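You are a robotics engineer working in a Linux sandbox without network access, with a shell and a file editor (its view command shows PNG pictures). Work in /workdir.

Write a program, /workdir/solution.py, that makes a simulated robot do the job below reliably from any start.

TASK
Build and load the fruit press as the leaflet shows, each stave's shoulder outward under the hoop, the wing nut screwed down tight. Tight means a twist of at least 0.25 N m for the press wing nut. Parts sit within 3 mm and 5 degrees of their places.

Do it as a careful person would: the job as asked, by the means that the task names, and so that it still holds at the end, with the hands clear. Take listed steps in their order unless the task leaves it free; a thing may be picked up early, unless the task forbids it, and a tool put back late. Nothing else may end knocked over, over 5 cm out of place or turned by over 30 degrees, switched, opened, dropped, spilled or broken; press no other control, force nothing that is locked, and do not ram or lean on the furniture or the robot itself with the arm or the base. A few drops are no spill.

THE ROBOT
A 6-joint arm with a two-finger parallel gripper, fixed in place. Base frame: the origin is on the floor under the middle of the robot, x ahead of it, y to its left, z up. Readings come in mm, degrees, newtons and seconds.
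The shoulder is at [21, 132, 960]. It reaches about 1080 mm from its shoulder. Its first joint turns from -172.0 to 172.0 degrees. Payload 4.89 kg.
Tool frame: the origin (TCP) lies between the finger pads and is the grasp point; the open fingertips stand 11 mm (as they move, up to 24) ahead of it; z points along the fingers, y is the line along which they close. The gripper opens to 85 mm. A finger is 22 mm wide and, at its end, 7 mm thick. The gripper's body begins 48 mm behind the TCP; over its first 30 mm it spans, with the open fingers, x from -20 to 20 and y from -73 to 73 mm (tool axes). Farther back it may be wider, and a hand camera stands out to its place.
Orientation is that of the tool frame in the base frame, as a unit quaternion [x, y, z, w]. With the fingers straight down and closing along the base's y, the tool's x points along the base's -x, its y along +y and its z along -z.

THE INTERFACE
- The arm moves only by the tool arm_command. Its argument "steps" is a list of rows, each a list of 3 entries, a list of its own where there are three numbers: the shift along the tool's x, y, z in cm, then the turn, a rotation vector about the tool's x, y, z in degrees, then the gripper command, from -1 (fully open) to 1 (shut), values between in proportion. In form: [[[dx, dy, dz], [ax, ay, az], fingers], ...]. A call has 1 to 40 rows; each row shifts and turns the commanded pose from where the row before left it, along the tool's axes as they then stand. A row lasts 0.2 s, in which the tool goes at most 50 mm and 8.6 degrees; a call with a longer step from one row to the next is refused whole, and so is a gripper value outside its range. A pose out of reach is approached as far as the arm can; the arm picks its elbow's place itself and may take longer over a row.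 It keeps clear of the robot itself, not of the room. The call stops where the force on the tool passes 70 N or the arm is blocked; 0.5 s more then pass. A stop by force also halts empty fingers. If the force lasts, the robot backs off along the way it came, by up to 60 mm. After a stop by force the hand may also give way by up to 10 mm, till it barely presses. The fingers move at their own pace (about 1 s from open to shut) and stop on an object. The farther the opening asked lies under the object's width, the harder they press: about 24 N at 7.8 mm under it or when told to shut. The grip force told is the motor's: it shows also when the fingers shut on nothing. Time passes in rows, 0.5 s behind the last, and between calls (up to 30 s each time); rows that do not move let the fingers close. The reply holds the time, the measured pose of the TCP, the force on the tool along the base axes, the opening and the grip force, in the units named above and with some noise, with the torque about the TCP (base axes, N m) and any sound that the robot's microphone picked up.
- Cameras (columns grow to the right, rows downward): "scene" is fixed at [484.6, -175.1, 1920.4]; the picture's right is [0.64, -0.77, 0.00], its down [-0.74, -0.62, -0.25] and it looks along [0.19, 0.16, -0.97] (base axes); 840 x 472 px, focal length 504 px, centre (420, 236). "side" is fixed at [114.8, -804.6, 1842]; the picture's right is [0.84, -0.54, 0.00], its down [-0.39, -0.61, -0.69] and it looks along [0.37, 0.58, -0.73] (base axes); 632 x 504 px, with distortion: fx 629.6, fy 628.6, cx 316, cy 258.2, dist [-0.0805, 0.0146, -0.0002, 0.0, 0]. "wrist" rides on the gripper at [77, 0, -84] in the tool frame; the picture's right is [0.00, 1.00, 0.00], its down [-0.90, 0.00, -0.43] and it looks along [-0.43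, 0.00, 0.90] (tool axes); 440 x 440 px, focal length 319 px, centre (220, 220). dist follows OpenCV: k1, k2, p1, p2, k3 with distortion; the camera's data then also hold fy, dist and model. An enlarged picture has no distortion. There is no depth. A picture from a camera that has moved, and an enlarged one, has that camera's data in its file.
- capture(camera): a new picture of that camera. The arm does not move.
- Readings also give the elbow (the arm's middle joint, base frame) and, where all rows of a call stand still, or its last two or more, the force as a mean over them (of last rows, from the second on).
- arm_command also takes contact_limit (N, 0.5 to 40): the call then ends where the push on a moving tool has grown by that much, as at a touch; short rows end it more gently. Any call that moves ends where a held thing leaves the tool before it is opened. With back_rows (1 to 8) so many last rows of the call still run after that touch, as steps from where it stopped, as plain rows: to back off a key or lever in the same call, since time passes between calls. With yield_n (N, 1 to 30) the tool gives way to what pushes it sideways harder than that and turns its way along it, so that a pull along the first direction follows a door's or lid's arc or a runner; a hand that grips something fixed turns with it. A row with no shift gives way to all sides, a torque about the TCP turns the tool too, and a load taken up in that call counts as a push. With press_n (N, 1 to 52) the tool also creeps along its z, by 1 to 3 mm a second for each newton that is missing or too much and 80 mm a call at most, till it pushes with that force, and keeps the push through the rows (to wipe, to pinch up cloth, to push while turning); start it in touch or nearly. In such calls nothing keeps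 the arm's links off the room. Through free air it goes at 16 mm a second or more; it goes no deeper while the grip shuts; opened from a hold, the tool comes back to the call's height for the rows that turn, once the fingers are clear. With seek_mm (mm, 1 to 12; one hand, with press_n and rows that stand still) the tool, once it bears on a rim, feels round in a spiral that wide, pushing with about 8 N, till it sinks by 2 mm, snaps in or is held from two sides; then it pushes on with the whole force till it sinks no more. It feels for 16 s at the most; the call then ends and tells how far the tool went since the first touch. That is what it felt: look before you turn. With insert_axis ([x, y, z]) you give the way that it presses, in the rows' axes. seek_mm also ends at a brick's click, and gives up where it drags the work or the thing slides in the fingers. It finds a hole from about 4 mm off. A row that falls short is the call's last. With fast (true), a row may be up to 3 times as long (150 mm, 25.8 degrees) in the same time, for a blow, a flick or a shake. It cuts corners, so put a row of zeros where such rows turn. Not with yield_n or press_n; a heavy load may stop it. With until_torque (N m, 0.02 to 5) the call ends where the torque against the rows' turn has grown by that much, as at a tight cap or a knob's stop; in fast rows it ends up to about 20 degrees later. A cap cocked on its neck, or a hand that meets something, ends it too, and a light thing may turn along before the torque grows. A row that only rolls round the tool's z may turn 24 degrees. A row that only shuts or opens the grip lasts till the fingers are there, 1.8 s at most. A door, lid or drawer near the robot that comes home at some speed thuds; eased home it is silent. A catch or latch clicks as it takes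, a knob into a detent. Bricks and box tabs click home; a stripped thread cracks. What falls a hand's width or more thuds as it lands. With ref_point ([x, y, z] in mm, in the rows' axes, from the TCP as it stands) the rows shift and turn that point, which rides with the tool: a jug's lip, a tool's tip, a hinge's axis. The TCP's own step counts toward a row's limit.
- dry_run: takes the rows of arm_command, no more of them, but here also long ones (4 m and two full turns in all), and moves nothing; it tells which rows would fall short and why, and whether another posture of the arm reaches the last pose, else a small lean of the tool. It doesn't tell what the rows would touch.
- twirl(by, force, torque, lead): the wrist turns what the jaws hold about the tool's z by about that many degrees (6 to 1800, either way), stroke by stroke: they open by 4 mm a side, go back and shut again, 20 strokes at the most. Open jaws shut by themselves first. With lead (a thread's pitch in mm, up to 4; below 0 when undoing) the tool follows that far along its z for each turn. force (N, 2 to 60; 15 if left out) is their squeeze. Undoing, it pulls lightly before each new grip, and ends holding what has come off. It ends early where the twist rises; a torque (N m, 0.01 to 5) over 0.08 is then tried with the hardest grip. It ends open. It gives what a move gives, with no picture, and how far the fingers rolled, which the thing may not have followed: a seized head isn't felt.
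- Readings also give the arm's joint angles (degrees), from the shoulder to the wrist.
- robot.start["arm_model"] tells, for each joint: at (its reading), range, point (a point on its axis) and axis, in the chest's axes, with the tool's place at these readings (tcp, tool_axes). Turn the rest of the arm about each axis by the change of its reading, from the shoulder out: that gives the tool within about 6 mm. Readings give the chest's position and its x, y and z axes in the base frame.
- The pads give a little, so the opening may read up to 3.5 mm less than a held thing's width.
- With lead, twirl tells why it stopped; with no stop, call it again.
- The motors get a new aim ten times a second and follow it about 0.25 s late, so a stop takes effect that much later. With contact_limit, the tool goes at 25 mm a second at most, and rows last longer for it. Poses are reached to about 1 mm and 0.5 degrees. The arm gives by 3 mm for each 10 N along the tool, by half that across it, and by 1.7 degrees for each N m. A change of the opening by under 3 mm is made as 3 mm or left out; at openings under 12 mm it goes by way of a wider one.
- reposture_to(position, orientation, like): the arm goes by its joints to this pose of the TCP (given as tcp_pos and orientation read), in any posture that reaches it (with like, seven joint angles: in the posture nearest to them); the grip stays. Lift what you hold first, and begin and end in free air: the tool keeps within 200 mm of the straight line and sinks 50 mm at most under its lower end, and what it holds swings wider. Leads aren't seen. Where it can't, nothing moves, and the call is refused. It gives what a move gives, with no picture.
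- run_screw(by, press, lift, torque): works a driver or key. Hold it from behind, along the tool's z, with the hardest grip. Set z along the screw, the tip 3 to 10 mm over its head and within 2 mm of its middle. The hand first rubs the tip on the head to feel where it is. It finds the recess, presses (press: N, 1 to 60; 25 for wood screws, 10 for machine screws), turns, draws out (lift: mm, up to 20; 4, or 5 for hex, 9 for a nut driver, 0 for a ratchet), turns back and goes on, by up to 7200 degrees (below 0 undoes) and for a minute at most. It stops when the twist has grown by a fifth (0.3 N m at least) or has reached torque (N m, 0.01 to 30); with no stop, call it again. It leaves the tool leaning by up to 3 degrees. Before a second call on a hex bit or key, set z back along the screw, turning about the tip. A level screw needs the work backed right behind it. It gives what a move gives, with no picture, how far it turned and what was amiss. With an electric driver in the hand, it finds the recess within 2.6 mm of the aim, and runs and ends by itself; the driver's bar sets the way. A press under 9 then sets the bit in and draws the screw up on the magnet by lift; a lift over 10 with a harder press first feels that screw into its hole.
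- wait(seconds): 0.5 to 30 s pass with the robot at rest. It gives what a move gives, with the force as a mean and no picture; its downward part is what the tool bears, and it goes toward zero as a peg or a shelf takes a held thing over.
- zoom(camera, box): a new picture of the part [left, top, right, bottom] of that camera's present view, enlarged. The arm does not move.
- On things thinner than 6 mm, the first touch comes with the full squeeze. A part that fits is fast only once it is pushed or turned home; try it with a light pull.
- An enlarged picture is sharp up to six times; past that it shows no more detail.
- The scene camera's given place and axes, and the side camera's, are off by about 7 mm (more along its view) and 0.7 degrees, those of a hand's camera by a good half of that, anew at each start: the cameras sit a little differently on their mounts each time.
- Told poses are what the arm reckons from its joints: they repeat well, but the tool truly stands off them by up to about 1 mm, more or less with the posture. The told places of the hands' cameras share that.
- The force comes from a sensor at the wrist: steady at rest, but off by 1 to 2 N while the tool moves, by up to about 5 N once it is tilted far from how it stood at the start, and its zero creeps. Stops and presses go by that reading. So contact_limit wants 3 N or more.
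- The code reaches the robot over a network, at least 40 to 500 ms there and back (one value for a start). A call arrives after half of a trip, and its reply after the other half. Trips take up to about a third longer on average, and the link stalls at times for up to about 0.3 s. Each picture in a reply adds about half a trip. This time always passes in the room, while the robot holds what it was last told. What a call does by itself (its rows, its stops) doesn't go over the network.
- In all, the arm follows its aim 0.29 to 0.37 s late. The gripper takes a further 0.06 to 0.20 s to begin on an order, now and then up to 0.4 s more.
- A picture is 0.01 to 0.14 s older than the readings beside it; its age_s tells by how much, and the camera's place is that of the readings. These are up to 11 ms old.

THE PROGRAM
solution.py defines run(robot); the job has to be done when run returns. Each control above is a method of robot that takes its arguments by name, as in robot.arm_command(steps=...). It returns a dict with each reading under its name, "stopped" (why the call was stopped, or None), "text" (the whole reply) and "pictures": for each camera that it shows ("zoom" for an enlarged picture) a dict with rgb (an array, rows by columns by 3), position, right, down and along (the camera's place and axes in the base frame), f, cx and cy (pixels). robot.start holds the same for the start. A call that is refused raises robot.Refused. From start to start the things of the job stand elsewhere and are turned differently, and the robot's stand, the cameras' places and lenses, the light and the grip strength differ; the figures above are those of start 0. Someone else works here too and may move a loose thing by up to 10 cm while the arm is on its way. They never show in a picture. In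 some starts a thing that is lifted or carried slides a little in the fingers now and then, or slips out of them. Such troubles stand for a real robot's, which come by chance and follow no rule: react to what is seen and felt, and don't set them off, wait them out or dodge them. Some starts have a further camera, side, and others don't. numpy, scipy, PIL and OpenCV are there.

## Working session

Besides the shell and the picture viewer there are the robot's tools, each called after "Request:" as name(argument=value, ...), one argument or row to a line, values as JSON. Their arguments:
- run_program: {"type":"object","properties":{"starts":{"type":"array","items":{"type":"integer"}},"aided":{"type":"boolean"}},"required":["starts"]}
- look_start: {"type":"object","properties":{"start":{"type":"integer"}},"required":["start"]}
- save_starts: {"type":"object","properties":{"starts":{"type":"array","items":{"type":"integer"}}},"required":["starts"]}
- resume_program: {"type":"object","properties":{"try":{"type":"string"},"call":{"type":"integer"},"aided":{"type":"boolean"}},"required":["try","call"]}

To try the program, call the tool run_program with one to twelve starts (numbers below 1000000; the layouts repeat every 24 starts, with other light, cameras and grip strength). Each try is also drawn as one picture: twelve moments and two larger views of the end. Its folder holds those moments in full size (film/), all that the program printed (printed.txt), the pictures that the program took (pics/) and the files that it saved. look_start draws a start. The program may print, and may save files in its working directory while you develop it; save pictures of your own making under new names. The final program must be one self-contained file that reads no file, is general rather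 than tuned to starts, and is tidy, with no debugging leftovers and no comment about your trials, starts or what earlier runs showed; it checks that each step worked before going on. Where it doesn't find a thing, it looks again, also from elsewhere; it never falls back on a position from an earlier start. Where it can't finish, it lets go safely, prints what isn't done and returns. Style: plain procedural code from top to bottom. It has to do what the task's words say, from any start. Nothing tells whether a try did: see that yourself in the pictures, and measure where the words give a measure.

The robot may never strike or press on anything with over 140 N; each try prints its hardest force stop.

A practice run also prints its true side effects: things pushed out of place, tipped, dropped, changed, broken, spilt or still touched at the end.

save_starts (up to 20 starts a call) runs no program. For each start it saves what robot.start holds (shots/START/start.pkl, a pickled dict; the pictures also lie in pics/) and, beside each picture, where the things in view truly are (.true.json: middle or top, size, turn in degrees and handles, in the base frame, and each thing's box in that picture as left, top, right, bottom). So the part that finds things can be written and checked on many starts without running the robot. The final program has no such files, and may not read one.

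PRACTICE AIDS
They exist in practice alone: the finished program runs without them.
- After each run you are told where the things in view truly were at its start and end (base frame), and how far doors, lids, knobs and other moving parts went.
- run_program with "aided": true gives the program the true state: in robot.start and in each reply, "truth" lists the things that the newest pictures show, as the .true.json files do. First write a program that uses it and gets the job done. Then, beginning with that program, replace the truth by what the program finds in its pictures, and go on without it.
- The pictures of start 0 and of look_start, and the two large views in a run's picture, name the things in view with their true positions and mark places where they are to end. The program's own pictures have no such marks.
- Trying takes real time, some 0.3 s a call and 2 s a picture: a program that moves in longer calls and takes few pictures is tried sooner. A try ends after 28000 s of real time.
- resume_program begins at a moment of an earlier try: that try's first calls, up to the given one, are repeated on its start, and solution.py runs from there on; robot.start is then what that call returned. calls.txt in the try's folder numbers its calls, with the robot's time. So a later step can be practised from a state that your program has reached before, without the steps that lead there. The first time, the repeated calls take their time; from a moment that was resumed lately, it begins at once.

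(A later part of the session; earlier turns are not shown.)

```bash
cd /workdir; cat src/g_plan.py
```

```text
# ---------------------------------------------------------------- planning grips

def grip_at(point, width, yaw=90, cost=0.0, lean=135, pitch=0, roll=0, give=None, span=None):
    """A family of grips: the point between the pads, the width there and how far the hand may lean.

    yaw, pitch and roll turn the pads. With give, the fingers shut from a wider span and move the thing by that.
    """
    return {"pads": pose(point, 0, pitch, roll), "width": width, "yaw": yaw, "cost": cost, "lean": lean,
            "give": pose() if give is None else give, "span": span or width}


# The hoop is held by a lug with the fingers' edges braced against its ring, or else it may swing down.
GRIPS = {
    "pulp bundle": [grip_at((-0.3, side * 22, 56), 39.7, lean=30) for side in (-1, 1)]
    + [grip_at((-2.2, side * 30, 56), 37.2, cost=4, lean=15) for side in (-1, 1)]
    + [grip_at((0, 0, 48), 41)]
    + [grip_at((x, 0, 30), 61, 0, cost=9, lean=180, roll=90) for x in (-16, 0, 16)],
    "board": [grip_at((-0.7, side * 22, 12), 43.2, lean=30) for side in (-1, 1)]
    + [grip_at((-2.1, side * 31, 12), 40.4, cost=4, lean=15) for side in (-1, 1)]
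    + [grip_at((-2.1, side * 31, 15.5), 40.4, cost=7, lean=30) for side in (-1, 1)]
    + [grip_at((0, 0, 12), 44.4)]
    + [grip_at((x, y, 7), 14, 0, cost=9, lean=180, roll=90) for x, y in ((17, 0), (-17, 0), (-10, 25), (-10, -25))],
    "stave": [grip_at((-1.8, 0, 92), 10, lean=0), grip_at((-1.8, 0, 94.5), 10, cost=0.5)]
    + [grip_at((-1.8, 0, 94.5), 10, cost=4 + twist / 6, lean=60, give=pose(yaw=side * twist), span=span)
       for side in (-1, 1) for twist, span in ((15, 16.7), (30, 23), (45, 28.4))]
    + [grip_at((-2, 0, 90), 29.6, 0, cost=3)]
    + [grip_at((0, 0, height), width, yaw, cost=4 + abs(height - 58) / 14)
       for yaw, width in ((90, 13.4), (0, 29.6)) for height in (8, 24, 40, 58, 72)],
    "hoop": [grip_at((side * radius, 0, 12), 16, 0, lean=0, pitch=side * pitch, give=pose((-1.4 * side, 0, 0)), span=42)
             for side in (-1, 1) for radius, pitch in ((82.1, 0), (83.9, 15), (84.6, 30))]
    + [grip_at((side * 85, 0, 12), 16, 0, cost=7, lean=45) for side in (-1, 1)]
    + [grip_at(70.4 * direction(yaw) + 17 * UP, 4.6, yaw + 90, cost=7, lean=45)
       for yaw in range(0, 360, 15) if yaw % 180],
    "block": [grip_at((offset, 0, 22), 22, 0, cost=abs(offset) / 15) for offset in (-28, -22, 0, 22, 28)]
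    + [grip_at((side * offset, 0, 22), 22, 0, cost=5, lean=15) for side in (-1, 1) for offset in (16, 18, 20, 24, 26)]
    + [grip_at((side * offset, 0, 26.5), 22, 0, cost=9, lean=15) for side in (-1, 1) for offset in (12, 18, 21, 24, 27)]
    + [grip_at((0, 0, 22), 78, cost=6, lean=60)],
    "wing nut": [grip_at((0, 0, 22), 36, 0, lean=180)]
    + [grip_at((0, 0, 22), 36, yaw, cost=2, lean=30) for yaw in (-30, 30)]
    + [grip_at((0, y, 18), 36, 0, cost=9, lean=180, roll=90) for y in (-15, 15)]
    + [grip_at((0, 0, 3), 60, cost=10, lean=180)]
    + [grip_at((side * 54, 0, 27), 18, yaw, cost=12, lean=60) for side in (-1, 1) for yaw in (-30, 0, 30)],
}


def obstacles(job, *ignored):
    return np.vstack([points_of(thing) for thing in job["things"] if not any(thing is other for other in ignored)])


def around(points, place, radius):
    return points[norm(points[:, :2] - place[:2]) < radius]


def clearance(job, tool, width, points, held=None):
    """The least gap, up to 25 mm, that the hand, the wrist and a held thing leave to the points and the table."""
    boxes = hand_boxes(width)
    slack = np.repeat([0.0, 4.0], [8, len(boxes) - 8])
    lowest = tool[2, 3] + np.minimum(boxes[:, 0] * tool[2, :3], boxes[:, 1] * tool[2, :3]).sum(1)
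    gaps = [25.0, (lowest[8:] - job["table"]).min() - 8]
    local = apply(inverse(tool), points)
    near = local[np.all((local > boxes[:, 0].min(0) - 25) & (local < boxes[:, 1].max(0) + 25), axis=1)]
    if len(near):
        gaps.append((norm(np.maximum(np.maximum(boxes[:, :1] - near, near - boxes[:, 1:]), 0)).min(1) - slack).min())
    joints = np.vstack([posture(job["arm"], tool)["joints"], apply(tool, (0, 0, -170))])
    high = points[points[:, 2] > joints[:, 2].min() - 95][::2]
    gaps.append(joints[:, 2].min() - job["table"] - 80)
    for a, b in zip(joints, joints[1:]) if len(high) else ():
        share = np.clip((high - a) @ (b - a) / norm(b - a) ** 2, 0, 1)
        gaps.append(norm(high - a - np.outer(share, b - a)).min() - 70)
    if held:
        kind = SHAPES[held["kind"]]
        near = apply(held["grip"], local)
        near = near[np.all(abs(near - kind["middle"]) < np.ptp(kind["corners"], axis=0) / 2 + 25, axis=1)]
        if len(near):
            gaps.append(outside(kind["planes"], near).min())
    return min(gaps)


def lowest_finger(tool, width):
    return min(apply(tool, box_corners(box))[:, 2].min() for box in hand_boxes(width)[:8])


def way_out(tool):
    """The steepest way up that leads along the pads."""
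    way = UP - tool[:3, 1] * tool[2, 1]
    return way / norm(way)


def way_back(tool):
    """The level shift that draws leaning fingers out from under a thing."""
    return -55 * direction(heading(tool[:3, 2]))


def column(job, tool, heights):
    return [drawn_in(job["arm"], shifted(tool, height * way_out(tool))) for height in heights]


def fits_hand(thing, tool, span):
    """Whether a thing keeps off the palm, and is no wider than a span between the pads."""
    aside, across, ahead = apply(inverse(tool), points_of(thing)).T
    too_wide = (abs(aside) < 9) & (ahead < fingertip(span) - 2) & (abs(abs(across) - span / 2 - 14) < 10)
    return not np.any(too_wide | (abs(aside) < 22) & (ahead < -28))


def grips_for(job, thing):
    """The ways to take a thing as it lies, cheapest first; "grip" is the tool's pose in the thing's frame."""
    grips = []
    for family, side in itertools.product(GRIPS[thing["kind"]], (0, 180)):
        width, span, pads = family["width"], family["span"], thing["pose"] @ family["pads"] @ family["give"]
        twists = family["give"][0, 0] < 1
        for lean in range(-family["lean"], family["lean"] + 1, 15) if stands(thing) or not twists else ():
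            tool = pads @ tool_pose(ORIGIN, family["yaw"] + side, lean)
            tool = tool @ pose((11 - fingertip(width)) * UP)
            if lean_of(tool) > MOST_LEAN or abs(tool[2, 1]) > 0.6:
                continue
            lift = max(0.0, job["table"] + 1.5 - lowest_finger(tool, width))
            tool = shifted(tool, lift * way_out(tool))
            if lift < 13 and fits_hand(thing, tool, span):
                unseen = max(0.0, -apply(inverse(tool), middle_of(thing))[0] - 45)
                misses = sum(norm(tool[:3, 3] - place) < 10 for place in thing.get("missed", ()))
                grips.append({"kind": thing["kind"], "tool": tool,
                              "cost": family["cost"] + lean_cost(tool) + unseen / 30 + 4 * misses,
                              "grip": family["pads"] @ inverse(pads) @ tool,
                              "width": width, "span": span, "rough": family["cost"] > 6})
    return sorted(grips, key=lambda grip: grip["cost"])


def lean_of(tool):
    return np.degrees(np.arccos(np.clip(-tool[2, 2], -1, 1)))


def lean_cost(tool):
    return (lean_of(tool) / 15) ** 1.5 / 2


def room_to_take(job, grip, points):
    """The gap that the hand has in coming down for a grip, and the best opening for that."""
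    tool = grip["tool"]
    if not reachable(job["arm"], shifted(tool, 30 * UP)):
        return 0.0, 0.0
    rooms = [(min(clearance(job, tool, opening, points), (opening - grip["span"]) / 2), opening)
             for opening in np.minimum(grip["span"] + np.array([22, 14, 9, 6, 4]), FULLY_OPEN)]
    room, opening = max(rooms, key=lambda one: (one[0] > LEAST_GAP, one[0] - 0.15 * one[1]))
    for frame in column(job, tool, (20, 45, 80)):
        if room > 0:
            room = min(room, clearance(job, frame, opening, points))
    return room, opening


def room_to_set(job, goal, grip, points):
    """The gap that the hand has when it lets a thing go at a goal, and leaves."""
    tool = goal["pose"] @ grip["grip"]
    if lean_of(tool) > (2.5 if goal["threaded"] else MOST_LEAN) or grip["rough"] and "place" in goal:
        return 0.0
    shifts = [ORIGIN, 20 * UP, 50 * UP] + [way_back(tool)] * goal["tilted"]
    if lowest_finger(tool, grip["width"]) < job["table"] + 1:
        return 0.0
    if not all(reachable(job["arm"], shifted(tool, shift)) for shift in (ORIGIN, shifts[-1], 110 * UP)):
        return 0.0
    return min(clearance(job, shifted(tool, shift), grip["width"] + RELEASE, points) for shift in shifts)


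def make_goal(frame, cost, **more):
    """A pose to set a thing in. It sinks in there by entry, and waits for that at door's way from it.

    facing is a further cost, by the way that the hand's camera faces.
    """
    return {"pose": frame, "cost": cost, "entry": 0.0, "door": ORIGIN, "facing": ORIGIN,
            "threaded": False, "tilted": False, **more}


def plan_move(job, thing, goals, *ignored, grips=None):
    """The cheapest grip that takes a thing and sets it at one of the goals, or None."""
    points, best = obstacles(job, thing, *ignored), None
    nearby = around(points, middle_of(thing), 400)
    scenes = [around(points, goal["pose"][:3, 3], 400) for goal in goals]
    least = min((goal["cost"] - norm(goal["facing"]) for goal in goals), default=0)
    for grip in (grips or grips_for(job, thing)) if goals else ():
        if best and grip["cost"] + least + 1.5 >= best["total"]:
            break
        room, opening = room_to_take(job, grip, nearby)
        for goal, scene in zip(goals, scenes) if room > (LEAST_GAP if in_press(job, thing) else ROOM_TO_TAKE) else ():
            tool = goal["pose"] @ grip["grip"]
            turn = abs(posture(job["arm"], tool)["roll"] - posture(job["arm"], grip["tool"])["roll"])
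            total = grip["cost"] + 12 / room + turn / 300
            total += goal["cost"] + lean_cost(tool) + tool[:3, 0] @ goal["facing"]
            if not best or total + 0.4 < best["total"]:
                gap = room_to_set(job, goal, grip, scene)
                if gap > LEAST_GAP and (not best or total + 4 / gap < best["total"]):
                    best = dict(grip, opening=opening, goal=goal, total=total + 4 / gap)
    return best


def free_spots(job, thing, attitude):
    """Goals on the bare table where a thing would rest in an attitude, clear of all else and within easy reach."""
    kind, spots = SHAPES[thing["kind"]], job["bare"][::7]
    reach = norm(spots - job["arm"]["axis"][:2])
    spots = spots[on_table(job, spots, 70) & (reach > 480) & (reach < 820)]
    resting = let_down(job, thing["kind"], shifted(attitude, -attitude[:3, 3]))
    resting[:2, 3] -= apply(resting, kind["middle"])[:2]
    others = obstacles(job, thing)[::9, :2]
    room = np.array([norm(others - spot).min() for spot in spots]) - norm(apply(resting, kind["corners"])[:, :2]).max()
    away = norm(spots - middle_of(thing)[:2])
    costs = away / 150 + 200 / np.clip(room, 1, 80) + 2 * ~on_table(job, spots, 130)
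    costs += 9 * (away < 90) * (stands(thing) == stands({"pose": resting}))
    goals = []
    while len(goals) < 32 and costs.min() < 20:
        spot, cost = spots[costs.argmin()], costs.min()
        goals += [make_goal(pose((*spot, 0), yaw) @ resting, cost) for yaw in range(0, 360, 45)]
        costs[norm(spots - spot) < 60] = 99
    return goals


def room_to_drag(job, tool, shift, points):
    frames = column(job, tool, (60, 30)) + [shifted(tool, share * shift) for share in (0, 0.3, 0.6, 1, 1.25)]
    return all(reachable(job["arm"], frame) and clearance(job, frame, 0, points) > 3 for frame in frames)


def plan_drag(job, thing):
    """Where to press the shut fingers on a fallen thing, and the shift that draws it into the open; or None."""
    points, own = around(obstacles(job, thing), middle_of(thing), 400), points_of(thing)
    if own[:, 2].min() > job["table"] + 10 or stands(thing) and np.ptp(own[:, 2]) > 50:
        return None
    solid, outlines, best, most = KDTree(points), KDTree(points[:, :2]), None, -np.inf
    least = min(3.0, solid.query(own)[0].min()) - 0.5
    shifts = [length * direction(angle) for length in (50, 90) for angle in range(0, 360, 10)]
    shifts = [shift for shift in shifts if on_table(job, middle_of(thing) + shift, 60)
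              and all(solid.query(own[::3] + share * shift)[0].min() > least for share in (0.1, 0.25, 0.5, 0.75, 1))]
    rooms = [np.mean(np.minimum(outlines.query((own[::9] + shift)[:, :2])[0], 80)) for shift in shifts]
    axis = thing["pose"][:3, np.ptp(SHAPES[thing["kind"]]["corners"], axis=0).argmax()]
    for offset, yaw, lean in itertools.product((0, -14, 14, -28, 28), range(0, 360, 30), (0, 20)):
        place = middle_of(thing) + offset * axis
        place[2] = around(own, place, 10)[:, 2].max(initial=job["table"])
        tool = tool_pose(place, yaw, lean) @ pose(-fingertip(0) * UP)
        for index in np.argsort(rooms)[::-1][:8]:
            merit = rooms[index] - abs(offset) / 2 - lean / 4
            if merit > most and room_to_drag(job, tool, shifts[index], points):
                best, most = (tool, shifts[index]), merit
    return best


def tipping_attitude(grip, lean):
    """How a hand with a lean holds a thing nearest to upright; None where it would fall back from there."""
    kind, way = SHAPES[grip["kind"]], direction(heading(grip["grip"][:3, 2]))
    attitude = pose_from(Rotation.from_rotvec(max(0, lean_of(grip["grip"]) - lean) * np.cross(UP, way), degrees=True))
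    corners = apply(attitude, kind["corners"])
    overhang = (apply(attitude, kind["surface"].mean(0)) - corners[corners[:, 2].argmin()]) @ way
    return attitude if overhang < 3 and attitude[2, 2] > 0.25 else None


def plan_righting(job, thing, *ignored):
    """A plan that turns a fallen thing squarely over an edge, so far that it tips upright when let go; or None."""
    points = around(obstacles(job, thing, *ignored), middle_of(thing), 400)
    grips = [grip for grip in grips_for(job, thing) if abs(grip["grip"][1, 2]) < 0.1 or grip["kind"] == "wing nut"]
    for lean, grip in itertools.product((59, 48, 37), grips):
        attitude = tipping_attitude(grip, lean)
        if attitude is not None and room_to_take(job, grip, points)[0] > LEAST_GAP:
            goals = [dict(goal, tilted=True) for goal in free_spots(job, thing, attitude)]
            if plan := plan_move(job, thing, goals, *ignored, grips=[grip]):
                return plan
    return None


# ---------------------------------------------------------------- planning paths

def travel(job, goal):
    """Moves the hand to a pose in free air, over all that stands between."""
    points, held = obstacles(job), job["held"]
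    width = job["width"] if held else max(job["width"], job["opening"])
    lowest = max(job["aim"][2, 3], goal[2, 3])
    if norm(goal[:2, 3] - job["aim"][:2, 3]) > 60:
        lowest = max(lowest, job["table"] + 145)
    for height in lowest + np.arange(0, 300, 20):
        out, back = ([drawn_in(job["arm"], shifted(end, lift * UP)) for lift in np.linspace(0, height - end[2, 3], 4)]
                     for end in (job["aim"], goal))
        across = swing_path(job["arm"], out[-1], back[-1])
        if all(clearance(job, frame, width, points, held) > 16 for frame in across[:-1]):
            break
    out, back = (way[1:] + way[-1:] if way[-1][2, 3] - way[0][2, 3] > 3 else [] for way in (out, back))
    return move(job, out + across + back[::-1] + [goal])


def look_from(job, target, side, distance, slant=CAMERA_TILT):
    """Takes the camera to where it sees a target from that side of the line from the robot."""
    radial = heading(target - job["arm"]["axis"])
    eye = target + distance * (np.cos(np.radians(slant)) * UP - np.sin(np.radians(slant)) * direction(radial + side))
    while True:
        sight = target - eye
        tool = tool_pose(ORIGIN, heading(sight), np.degrees(np.arctan2(norm(sight[:2]), -sight[2])) - CAMERA_TILT)
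        tool[:3, 3] = eye - apply(tool, CAMERA_PLACE)
        pull = drawn_in(job["arm"], tool, 8)[:3, 3] - tool[:3, 3]
        if norm(pull):
            eye = eye + 10 * pull / norm(pull)
        elif job["things"] and clearance(job, tool, FULLY_OPEN, obstacles(job)) < 20:
            eye = eye + 10 * UP
        else:
            break
    job["opening"] = job["opening"] if job["held"] else FULLY_OPEN
    return travel(job, tool)


def open_way(job, start, goal):
    """Points along a way for the held thing that keeps off other things and, the more when high, the table's edges."""
    cell, low, held = 10.0, job["bare"].min(0) - 60, job["held"]
    places = low + cell * np.stack(np.indices(((job["bare"].max(0) + 60 - low) // cell).astype(int)), axis=-1)
    heights, points = np.zeros(places.shape[:2]), obstacles(job)

    def index(place):
        return tuple(np.clip(np.round((place[..., :2] - low) / cell).astype(int), 0, np.array(heights.shape) - 1).T)

    def widened(radius):
        span = np.arange(-(radius // cell), radius // cell + 1) * cell
        return ndimage.maximum_filter(heights, footprint=np.hypot(*np.meshgrid(span, span)) <= radius)

    np.maximum.at(heights, index(points), points[:, 2] - job["table"])
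    half_size = norm(SHAPES[held["kind"]]["corners"][:, :2]).max()
    lift = np.maximum(widened(half_size + 22), widened(75) - held["grip"][2, 3] - 25)
    edge = (places @ job["edges"][:, :2].T + job["edges"][:, 2]).max(-1)
    costs = 1 + ndimage.gaussian_filter(lift, 1) / 20 * np.maximum(1, 6 + edge / 42)
    costs += widened(70) / 150 + np.maximum(0, edge / 60 + 2) ** 2
    costs += np.maximum(0, abs(norm(places - job["arm"]["axis"][:2]) - 660) - 220) / 10
    steps = np.array([(i, j) for i in (-1, 0, 1) for j in (-1, 0, 1) if i or j])
    total = np.full(costs.shape, np.inf)
    for _ in range(sum(costs.shape)):
        total[index(goal)] = 0
        options = np.array([np.roll(total, -step, (0, 1)) + np.hypot(*step) * costs for step in steps])
        total = options.min(0)
    way = [index(start)]
    while way[-1] != index(goal):
        way.append(tuple((way[-1] + steps[options[:, *way[-1]].argmin()]) % costs.shape))
    way = ndimage.gaussian_filter1d(places[tuple(np.transpose(way))], 1.5, axis=0, mode="nearest")
    return np.vstack([start[:2], way[2:-2], goal[:2]])


def poses_along(kind, way, start, goal, turn, delay):
    """A thing's poses along a way, at the height of the start; it turns by an angle on the middle stretch."""
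    marks = np.r_[0, np.cumsum(norm(np.diff(way, axis=0)))]
    first, last = max(min(40, marks[-1] / 3), delay * marks[-1]), marks[-1] - min(45, marks[-1] / 3)
    unturned = pose(yaw=-turn) @ goal
    count = int(max((last - first) / 20, np.hypot(turn, norm(turn_between(start, unturned))) / 7)) + 2
    stations = np.r_[np.linspace(0, first, int(first / 15) + 2)[:-1], np.linspace(first, last, count),
                     np.linspace(last, marks[-1], 6)[1:]]
    frames = []
    for mark in stations:
        share = np.clip((mark - first) / max(last - first, 1e-6), 0, 1)
        frame = pose(yaw=share * turn) @ blend(start, unturned, share)
        middle = [np.interp(mark, marks, way[:, 0]), np.interp(mark, marks, way[:, 1]), apply(start, kind["middle"])[2]]
        frames.append(shifted(frame, middle - apply(frame, kind["middle"])))
    return frames, np.clip(np.minimum(stations, marks[-1] - stations) / 3, 2, 15)


def lowest_safe(job, tool, margin, points):
    """How high the tool has to be for the hand and the held thing to keep a margin from the points."""
    held = job["held"]
    corners = apply(tool @ inverse(held["grip"]), SHAPES[held["kind"]]["corners"])
    hanging = tool[2, 3] - min(corners[:, 2].min(), lowest_finger(tool, job["width"]))
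    points = around(points, tool[:3, 3], 330)
    height = around(points, tool[:3, 3], 200)[:, 2].max(initial=job["table"]) + hanging + 25
    while height > job["table"] + hanging:
        gap = clearance(job, shifted(tool, (height - tool[2, 3]) * UP), job["width"], points, held) - margin
        if gap < 0:
            return height + 3
        height -= max(3, gap)
    return job["table"] + hanging


def slide_out(job):
    """Slides the held thing out from under or beside whatever would catch it as it is lifted."""
    tool, points = job["aim"], around(obstacles(job), job["aim"][:3, 3], 300)

    def gap(shifts):
        return min(clearance(job, shifted(tool, shift), job["width"], points, job["held"]) for shift in shifts)

    def gap_above(shift):
        return gap(shift + height * UP for height in (6, 14, 24, 36))

    least = min(2.0, gap([ORIGIN]) - 0.5)
    for length in (12, 24, 40) if gap_above(ORIGIN) < 2 else ():
        shifts = [length * direction(angle) + UP for angle in range(0, 360, 20)]
        shifts = [shift for shift in shifts if reachable(job["arm"], shifted(tool, shift))
                  and gap(share * shift for share in (0.25, 0.5, 0.75, 1)) > least]
        if shifts and gap_above(best := max(shifts, key=gap_above)) > 4:
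            move(job, [shifted(tool, best)], step=4, contact_limit=TOUCH)
            break


def carry(job, goal):
    """Carries the held thing to a pose, low and round what stands about.

    The hoop, which may swing down, goes higher and by touch; so by touch does what comes out of the press.
    """
    held, kind, points = job["held"], SHAPES[job["held"]["kind"]], obstacles(job)
    start, end = job["aim"] @ inverse(held["grip"]), apply(goal, kind["middle"])
    way = open_way(job, apply(start, kind["middle"]), end)
    change = Rotation.from_matrix(goal[:3, :3] @ start[:3, :3].T).as_quat()
    turn = wrapped(2 * heading(change[[3, 2]]))
    for angle, delay in itertools.product((turn, turn - np.copysign(360, turn)), (0, 0.3, 0.55)):
        frames, margins = poses_along(kind, way, start, goal, angle, delay)
        tools = [frame @ held["grip"] for frame in frames]
        if all(reachable(job["arm"], tool, 1) and tool[2, 2] < -0.4 for tool in tools):
            break
    else:
        return move(job, column(job, job["aim"], (5, 20, 50)), step=25) and travel(job, goal @ held["grip"])
    heights = np.array([lowest_safe(job, tool, margin, points) for tool, margin in zip(tools, margins)]) + 7
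    heights += 55 * (held["kind"] == "hoop")
    heights[:3] = np.maximum(heights[:3], job["aim"][2, 3] + 6)
    heights[-6:] = np.maximum(heights[-6:], (goal @ held["grip"])[2, 3])
    heights = ndimage.grey_closing(ndimage.maximum_filter1d(heights, 3), 5)
    path = [drawn_in(job["arm"], shifted(tool, (height - tool[2, 3]) * UP), 1) for tool, height in zip(tools, heights)]
    limit = TOUCH + 1 if held["kind"] == "hoop" else 2.5 * TOUCH if over_press(job, start[:3, 3]) else None
    guard = {"contact_limit": limit} if limit else {}
    if move(job, column(job, job["aim"], [4]) + path[:-4], step=21, **guard):
        return move(job, path[-4:] + [goal @ held["grip"]], step=10, contact_limit=TOUCH)
    passed = np.argmin([norm(tool[:3, 3] - job["tool"][:3, 3]) for tool in path])
    move(job, path[:passed][:-4:-1], step=10, contact_limit=2 * TOUCH)
    return False
```

View /workdir/m_ends.png

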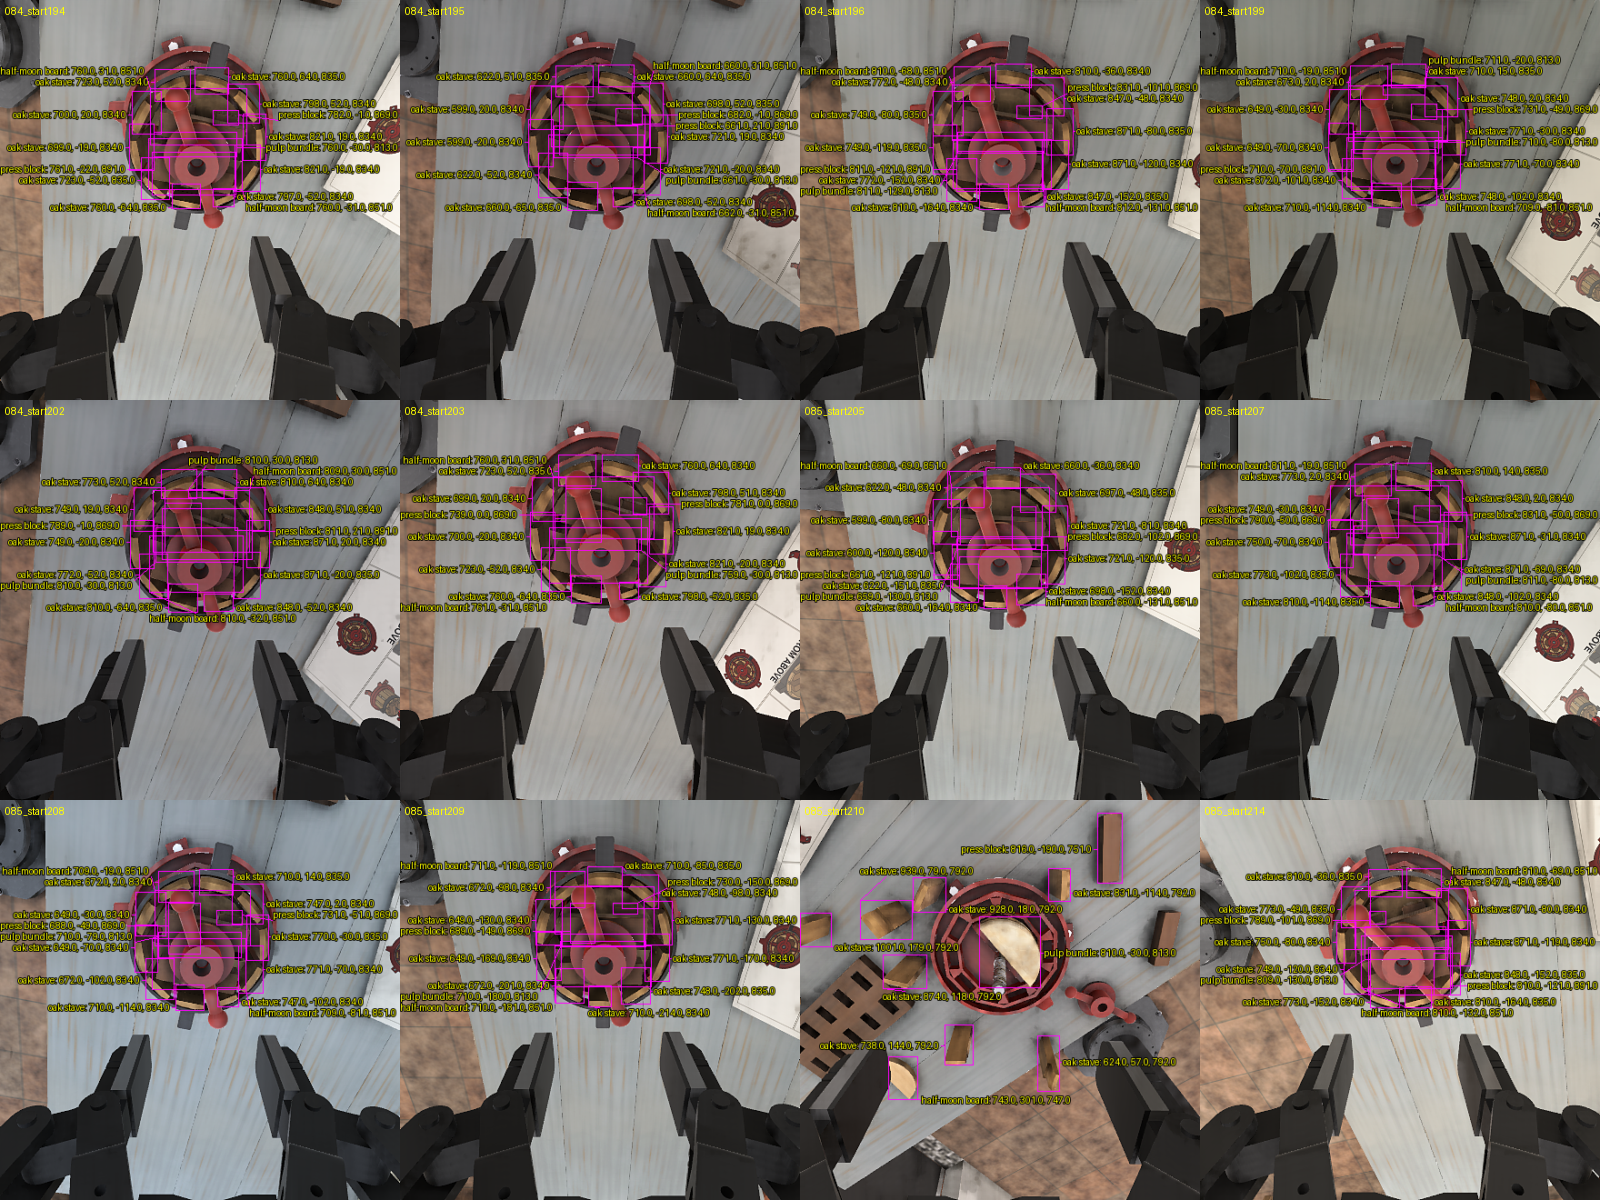

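```bash
cd /workdir; cat src/c_arm.py; cat dev/fallb.py; cat dev/ends.py
```

```text
# ---------------------------------------------------------------- the arm

def measure_arm(start):
    """Link lengths from the arm model that the robot reports."""
    model = start["arm_model"]
    point, across = np.array(model["point"]), np.array(model["axis"][1])

    def span(first, second):
        step = point[second] - point[first]
        return norm(step - across * (step @ across))

    return {"axis": point[0] + start["chest position"], "upper": span(1, 3), "fore": span(3, 4),
            "wrist": span(4, 6) ** 2 - ((point[6] - point[5]) @ model["axis"][6]) ** 2,
            "side": (point[6] - point[0]) @ across,
            "hand": (model["tcp"] - point[5]) @ model["axis"][6], "roll": model["range"][6][1], "front": 0.0}


def posture(arm, tool):
    """Where the arm's joints lie for a tool pose, the last joint's angle, and how it stands to its limits."""
    along = tool[:3, 2]
    knuckle = tool[:3, 3] - arm["hand"] * along
    offset = knuckle - arm["axis"]
    swing = heading(offset) - np.degrees(np.arcsin(min(1.0, arm["side"] / norm(offset[:2]))))
    across = direction(swing + 90)
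    out = np.cross(along, across)
    out /= norm(out)
    wrist = knuckle - np.sqrt(arm["wrist"]) * out
    reach = wrist - arm["side"] * across - arm["axis"]
    length = norm(reach)
    foot = (length ** 2 + arm["upper"] ** 2 - arm["fore"] ** 2) / (2 * length)
    rise = np.sqrt(max(0.0, arm["upper"] ** 2 - foot ** 2))
    elbow = arm["axis"] + (foot * reach + rise * np.cross(reach, across)) / length
    roll = np.degrees(np.arctan2(along @ np.cross(tool[:3, 0], out), -tool[:3, 0] @ out))
    limit = MAST_SWING + MAST_SLOPE * max(0.0, MAST_HEAD - elbow[2])
    return {"joints": np.array([elbow, arm["axis"] + reach, wrist, knuckle]), "roll": roll,
            "spare": arm["upper"] + arm["fore"] - length, "swing": wrapped(swing - arm["front"]) + limit,
            "folded": length < NEAREST_WRIST or (wrist - elbow) @ out < MOST_FOLD * arm["fore"],
            "tucked": along @ across < MOST_TUCK}


def reachable(arm, tool, spare=4.0):
    stance = posture(arm, tool)
    return (stance["spare"] > spare and stance["swing"] > 0 and abs(stance["roll"]) < arm["roll"] - 3
            and not stance["folded"] and not stance["tucked"])


def grip_command(width):
    return float(np.clip(1 - 2 * width / FULLY_OPEN, -1, 1))


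def fingertip(width):
    """How far the fingertips stand ahead of the TCP at an opening."""
    return np.sqrt(57.5 ** 2 - (width / 2 - 5.5) ** 2) - 33


def take_reading(job, reply):
    job["tool"] = job["frame"] @ pose_from(Rotation.from_quat(reply["orientation"]), reply["tcp_pos"])
    job["width"] = reply["grip_width"]
    job["twist"] = reply["wrist_torque"][2]
    return reply


def turn_frame(job, angle):
    """Turns the frame that the program works in about the robot's middle."""
    turn = pose(yaw=-angle)
    for name in ("frame", "tool", "aim"):
        job[name] = turn @ job[name]
    job["arm"].update(axis=apply(turn, job["arm"]["axis"]), front=job["arm"]["front"] - angle)
    return turn


def move(job, path, step=45.0, **options):
    """Leads the tool through a list of poses. False where it touched something or fell short."""
    stops = [job["aim"]]
    for goal in path:
        start = stops[-1]
        count = int(np.ceil(max(norm(goal[:3, 3] - start[:3, 3]) / step, norm(turn_between(start, goal)) / 8, 1)))
        stops += [blend(start, goal, (k + 1) / count) for k in range(count)]
    stops.append(stops[-1])
    for first in range(0, len(stops) - 1, 40):
        part = stops[first:first + 41]
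        rows = [[((inverse(a) @ b)[:3, 3] / 10).tolist(), turn_between(a, b).tolist(),
                 grip_command(job["opening"])] for a, b in zip(part, part[1:])]
        reply = take_reading(job, job["robot"].arm_command(steps=rows, **options))
        if reply["stopped"] or "out of reach" in reply["text"]:
            if "left the tool" in reply["text"]:
                set_grip(job, 0)
            job["aim"] = job["tool"]
            return False
        job["aim"] = part[-1]
    if not options:
        gap = norm(job["tool"][:3, 3] - job["aim"][:3, 3])
        job["aim"] = blend(job["aim"], job["tool"], 1.0 if gap > 3 else 0.3)
    return True


def set_grip(job, opening):
    job["opening"] = opening
    rows = [[[0, 0, 0], [0, 0, 0], grip_command(opening)]] * 2
    take_reading(job, job["robot"].arm_command(steps=rows))


def swing_path(arm, start, goal):
    """Poses from one place in free air to another, turning the way that the last joint allows."""
    ends = [frame[:3, 3] - arm["axis"] for frame in (start, goal)]
    rolls = [posture(arm, frame)["roll"] for frame in (start, goal)]
    swings = [heading(end) for end in ends]
    plain = [pose(yaw=-swing) @ nudged(frame, [0, 0, 0, 0, 0, -roll])
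             for frame, swing, roll in zip((start, goal), swings, rolls)]
    count = int(max(norm(ends[1] - ends[0]) / 42, abs(rolls[1] - rolls[0] - swings[1] + swings[0]) / 7)) + 1
    path = []
    for share in np.arange(1, count) / count:
        swing, roll, radius, height = np.array([1 - share, share]) @ [
            [swing, roll, norm(end[:2]), end[2]] for swing, roll, end in zip(swings, rolls, ends)]
        frame = nudged(pose(yaw=swing) @ blend(*plain, share), [0, 0, 0, 0, 0, roll])
        frame[:3, 3] = arm["axis"] + radius * direction(swing) + height * UP
        path.append(drawn_in(arm, frame))
    return path + [goal]


def drawn_in(arm, tool, spare=4.0):
    """The pose, pulled toward the robot or away from its body as far as it takes to be within reach."""
    while True:
        stance, outward = posture(arm, tool), heading(tool[:3, 3] - arm["axis"])
        if stance["spare"] < spare:
            tool = shifted(tool, (stance["spare"] - spare - 0.5) * direction(outward))
        elif stance["folded"]:
            tool = shifted(tool, 4 * direction(outward))
        elif stance["swing"] < 0:
            tool = shifted(tool, 4 * direction(outward + 90))
        else:
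            return tool
from load import *
from multiprocessing import Pool
from collections import Counter
exec(source())
D=pickle.load(open('carries.pkl','rb'))
def one(i):
    name,job=D[i]; held=job['held']; kind=SHAPES[held['kind']]
    job['aim']=job['tool']=held['tool']; goal=waiting_pose(job,held['goal'])
    start, end = job["aim"] @ inverse(held["grip"]), apply(goal, kind["middle"])
    way = open_way(job, apply(start, kind["middle"]), end)
    change = Rotation.from_matrix(goal[:3, :3] @ start[:3, :3].T).as_quat()
    turn = wrapped(2 * heading(change[[3, 2]])); res=[]
    for angle, delay in itertools.product((turn, turn - np.copysign(360, turn)), (0, 0.3, 0.55)):
        frames, margins = poses_along(kind, way, start, goal, angle, delay)
        tools = [frame @ held["grip"] for frame in frames]
        S=[posture(job['arm'],t) for t in tools]; R=np.array([s['roll'] for s in S]); U=np.unwrap(R,period=360)
        why={'spare':sum(s['spare']<=1 for s in S),'swing':sum(s['swing']<=0 for s in S),'roll':int(sum(abs(R)>=172)),'fold':sum(bool(s['folded']) for s in S),'tuck':sum(bool(s['tucked']) for s in S),'lean':sum(t[2,2]>=-.4 for t in tools)}
        why={k:int(v) for k,v in why.items() if v}
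        if not why: return None
        if abs(U[-1]-R[-1])<1: res.append((sum(why.values()),why,round(float(abs(U).max())),round(float(min(s['spare'] for s in S))),[round(float(x)) for x in R[[0,-1]]]))
    return i,name,held['kind'],'place' in held['goal'],min(res,key=lambda r:r[0]) if res else None
if __name__=='__main__':
    R=[r for r in Pool(2).map(one,range(len(D))) if r]
    print(len(R),'of',len(D),Counter(r[2] for r in R),Counter(d[1]['held']['kind'] for d in D))
    for r in R: print(r)
import sys,glob
from PIL import Image, ImageDraw
runs=[r for p in sys.argv[1:] for r in sorted(glob.glob('/workdir/runs/%s*'%p)) if glob.glob(r+'/film.png')]
W=4; S=400
m=Image.new('RGB',(W*S,((len(runs)+W-1)//W)*S))
for i,r in enumerate(runs):
    im=Image.open(r+'/film.png').convert('RGB').crop((760,600,1160,1000))
    ImageDraw.Draw(im).text((5,5),r.split('/')[-1],fill=(255,255,0))
    m.paste(im,((i%W)*S,(i//W)*S))
m.save('/workdir/m_ends.png'); print(m.size, Image.open(runs[0]+'/film.png').size)
```

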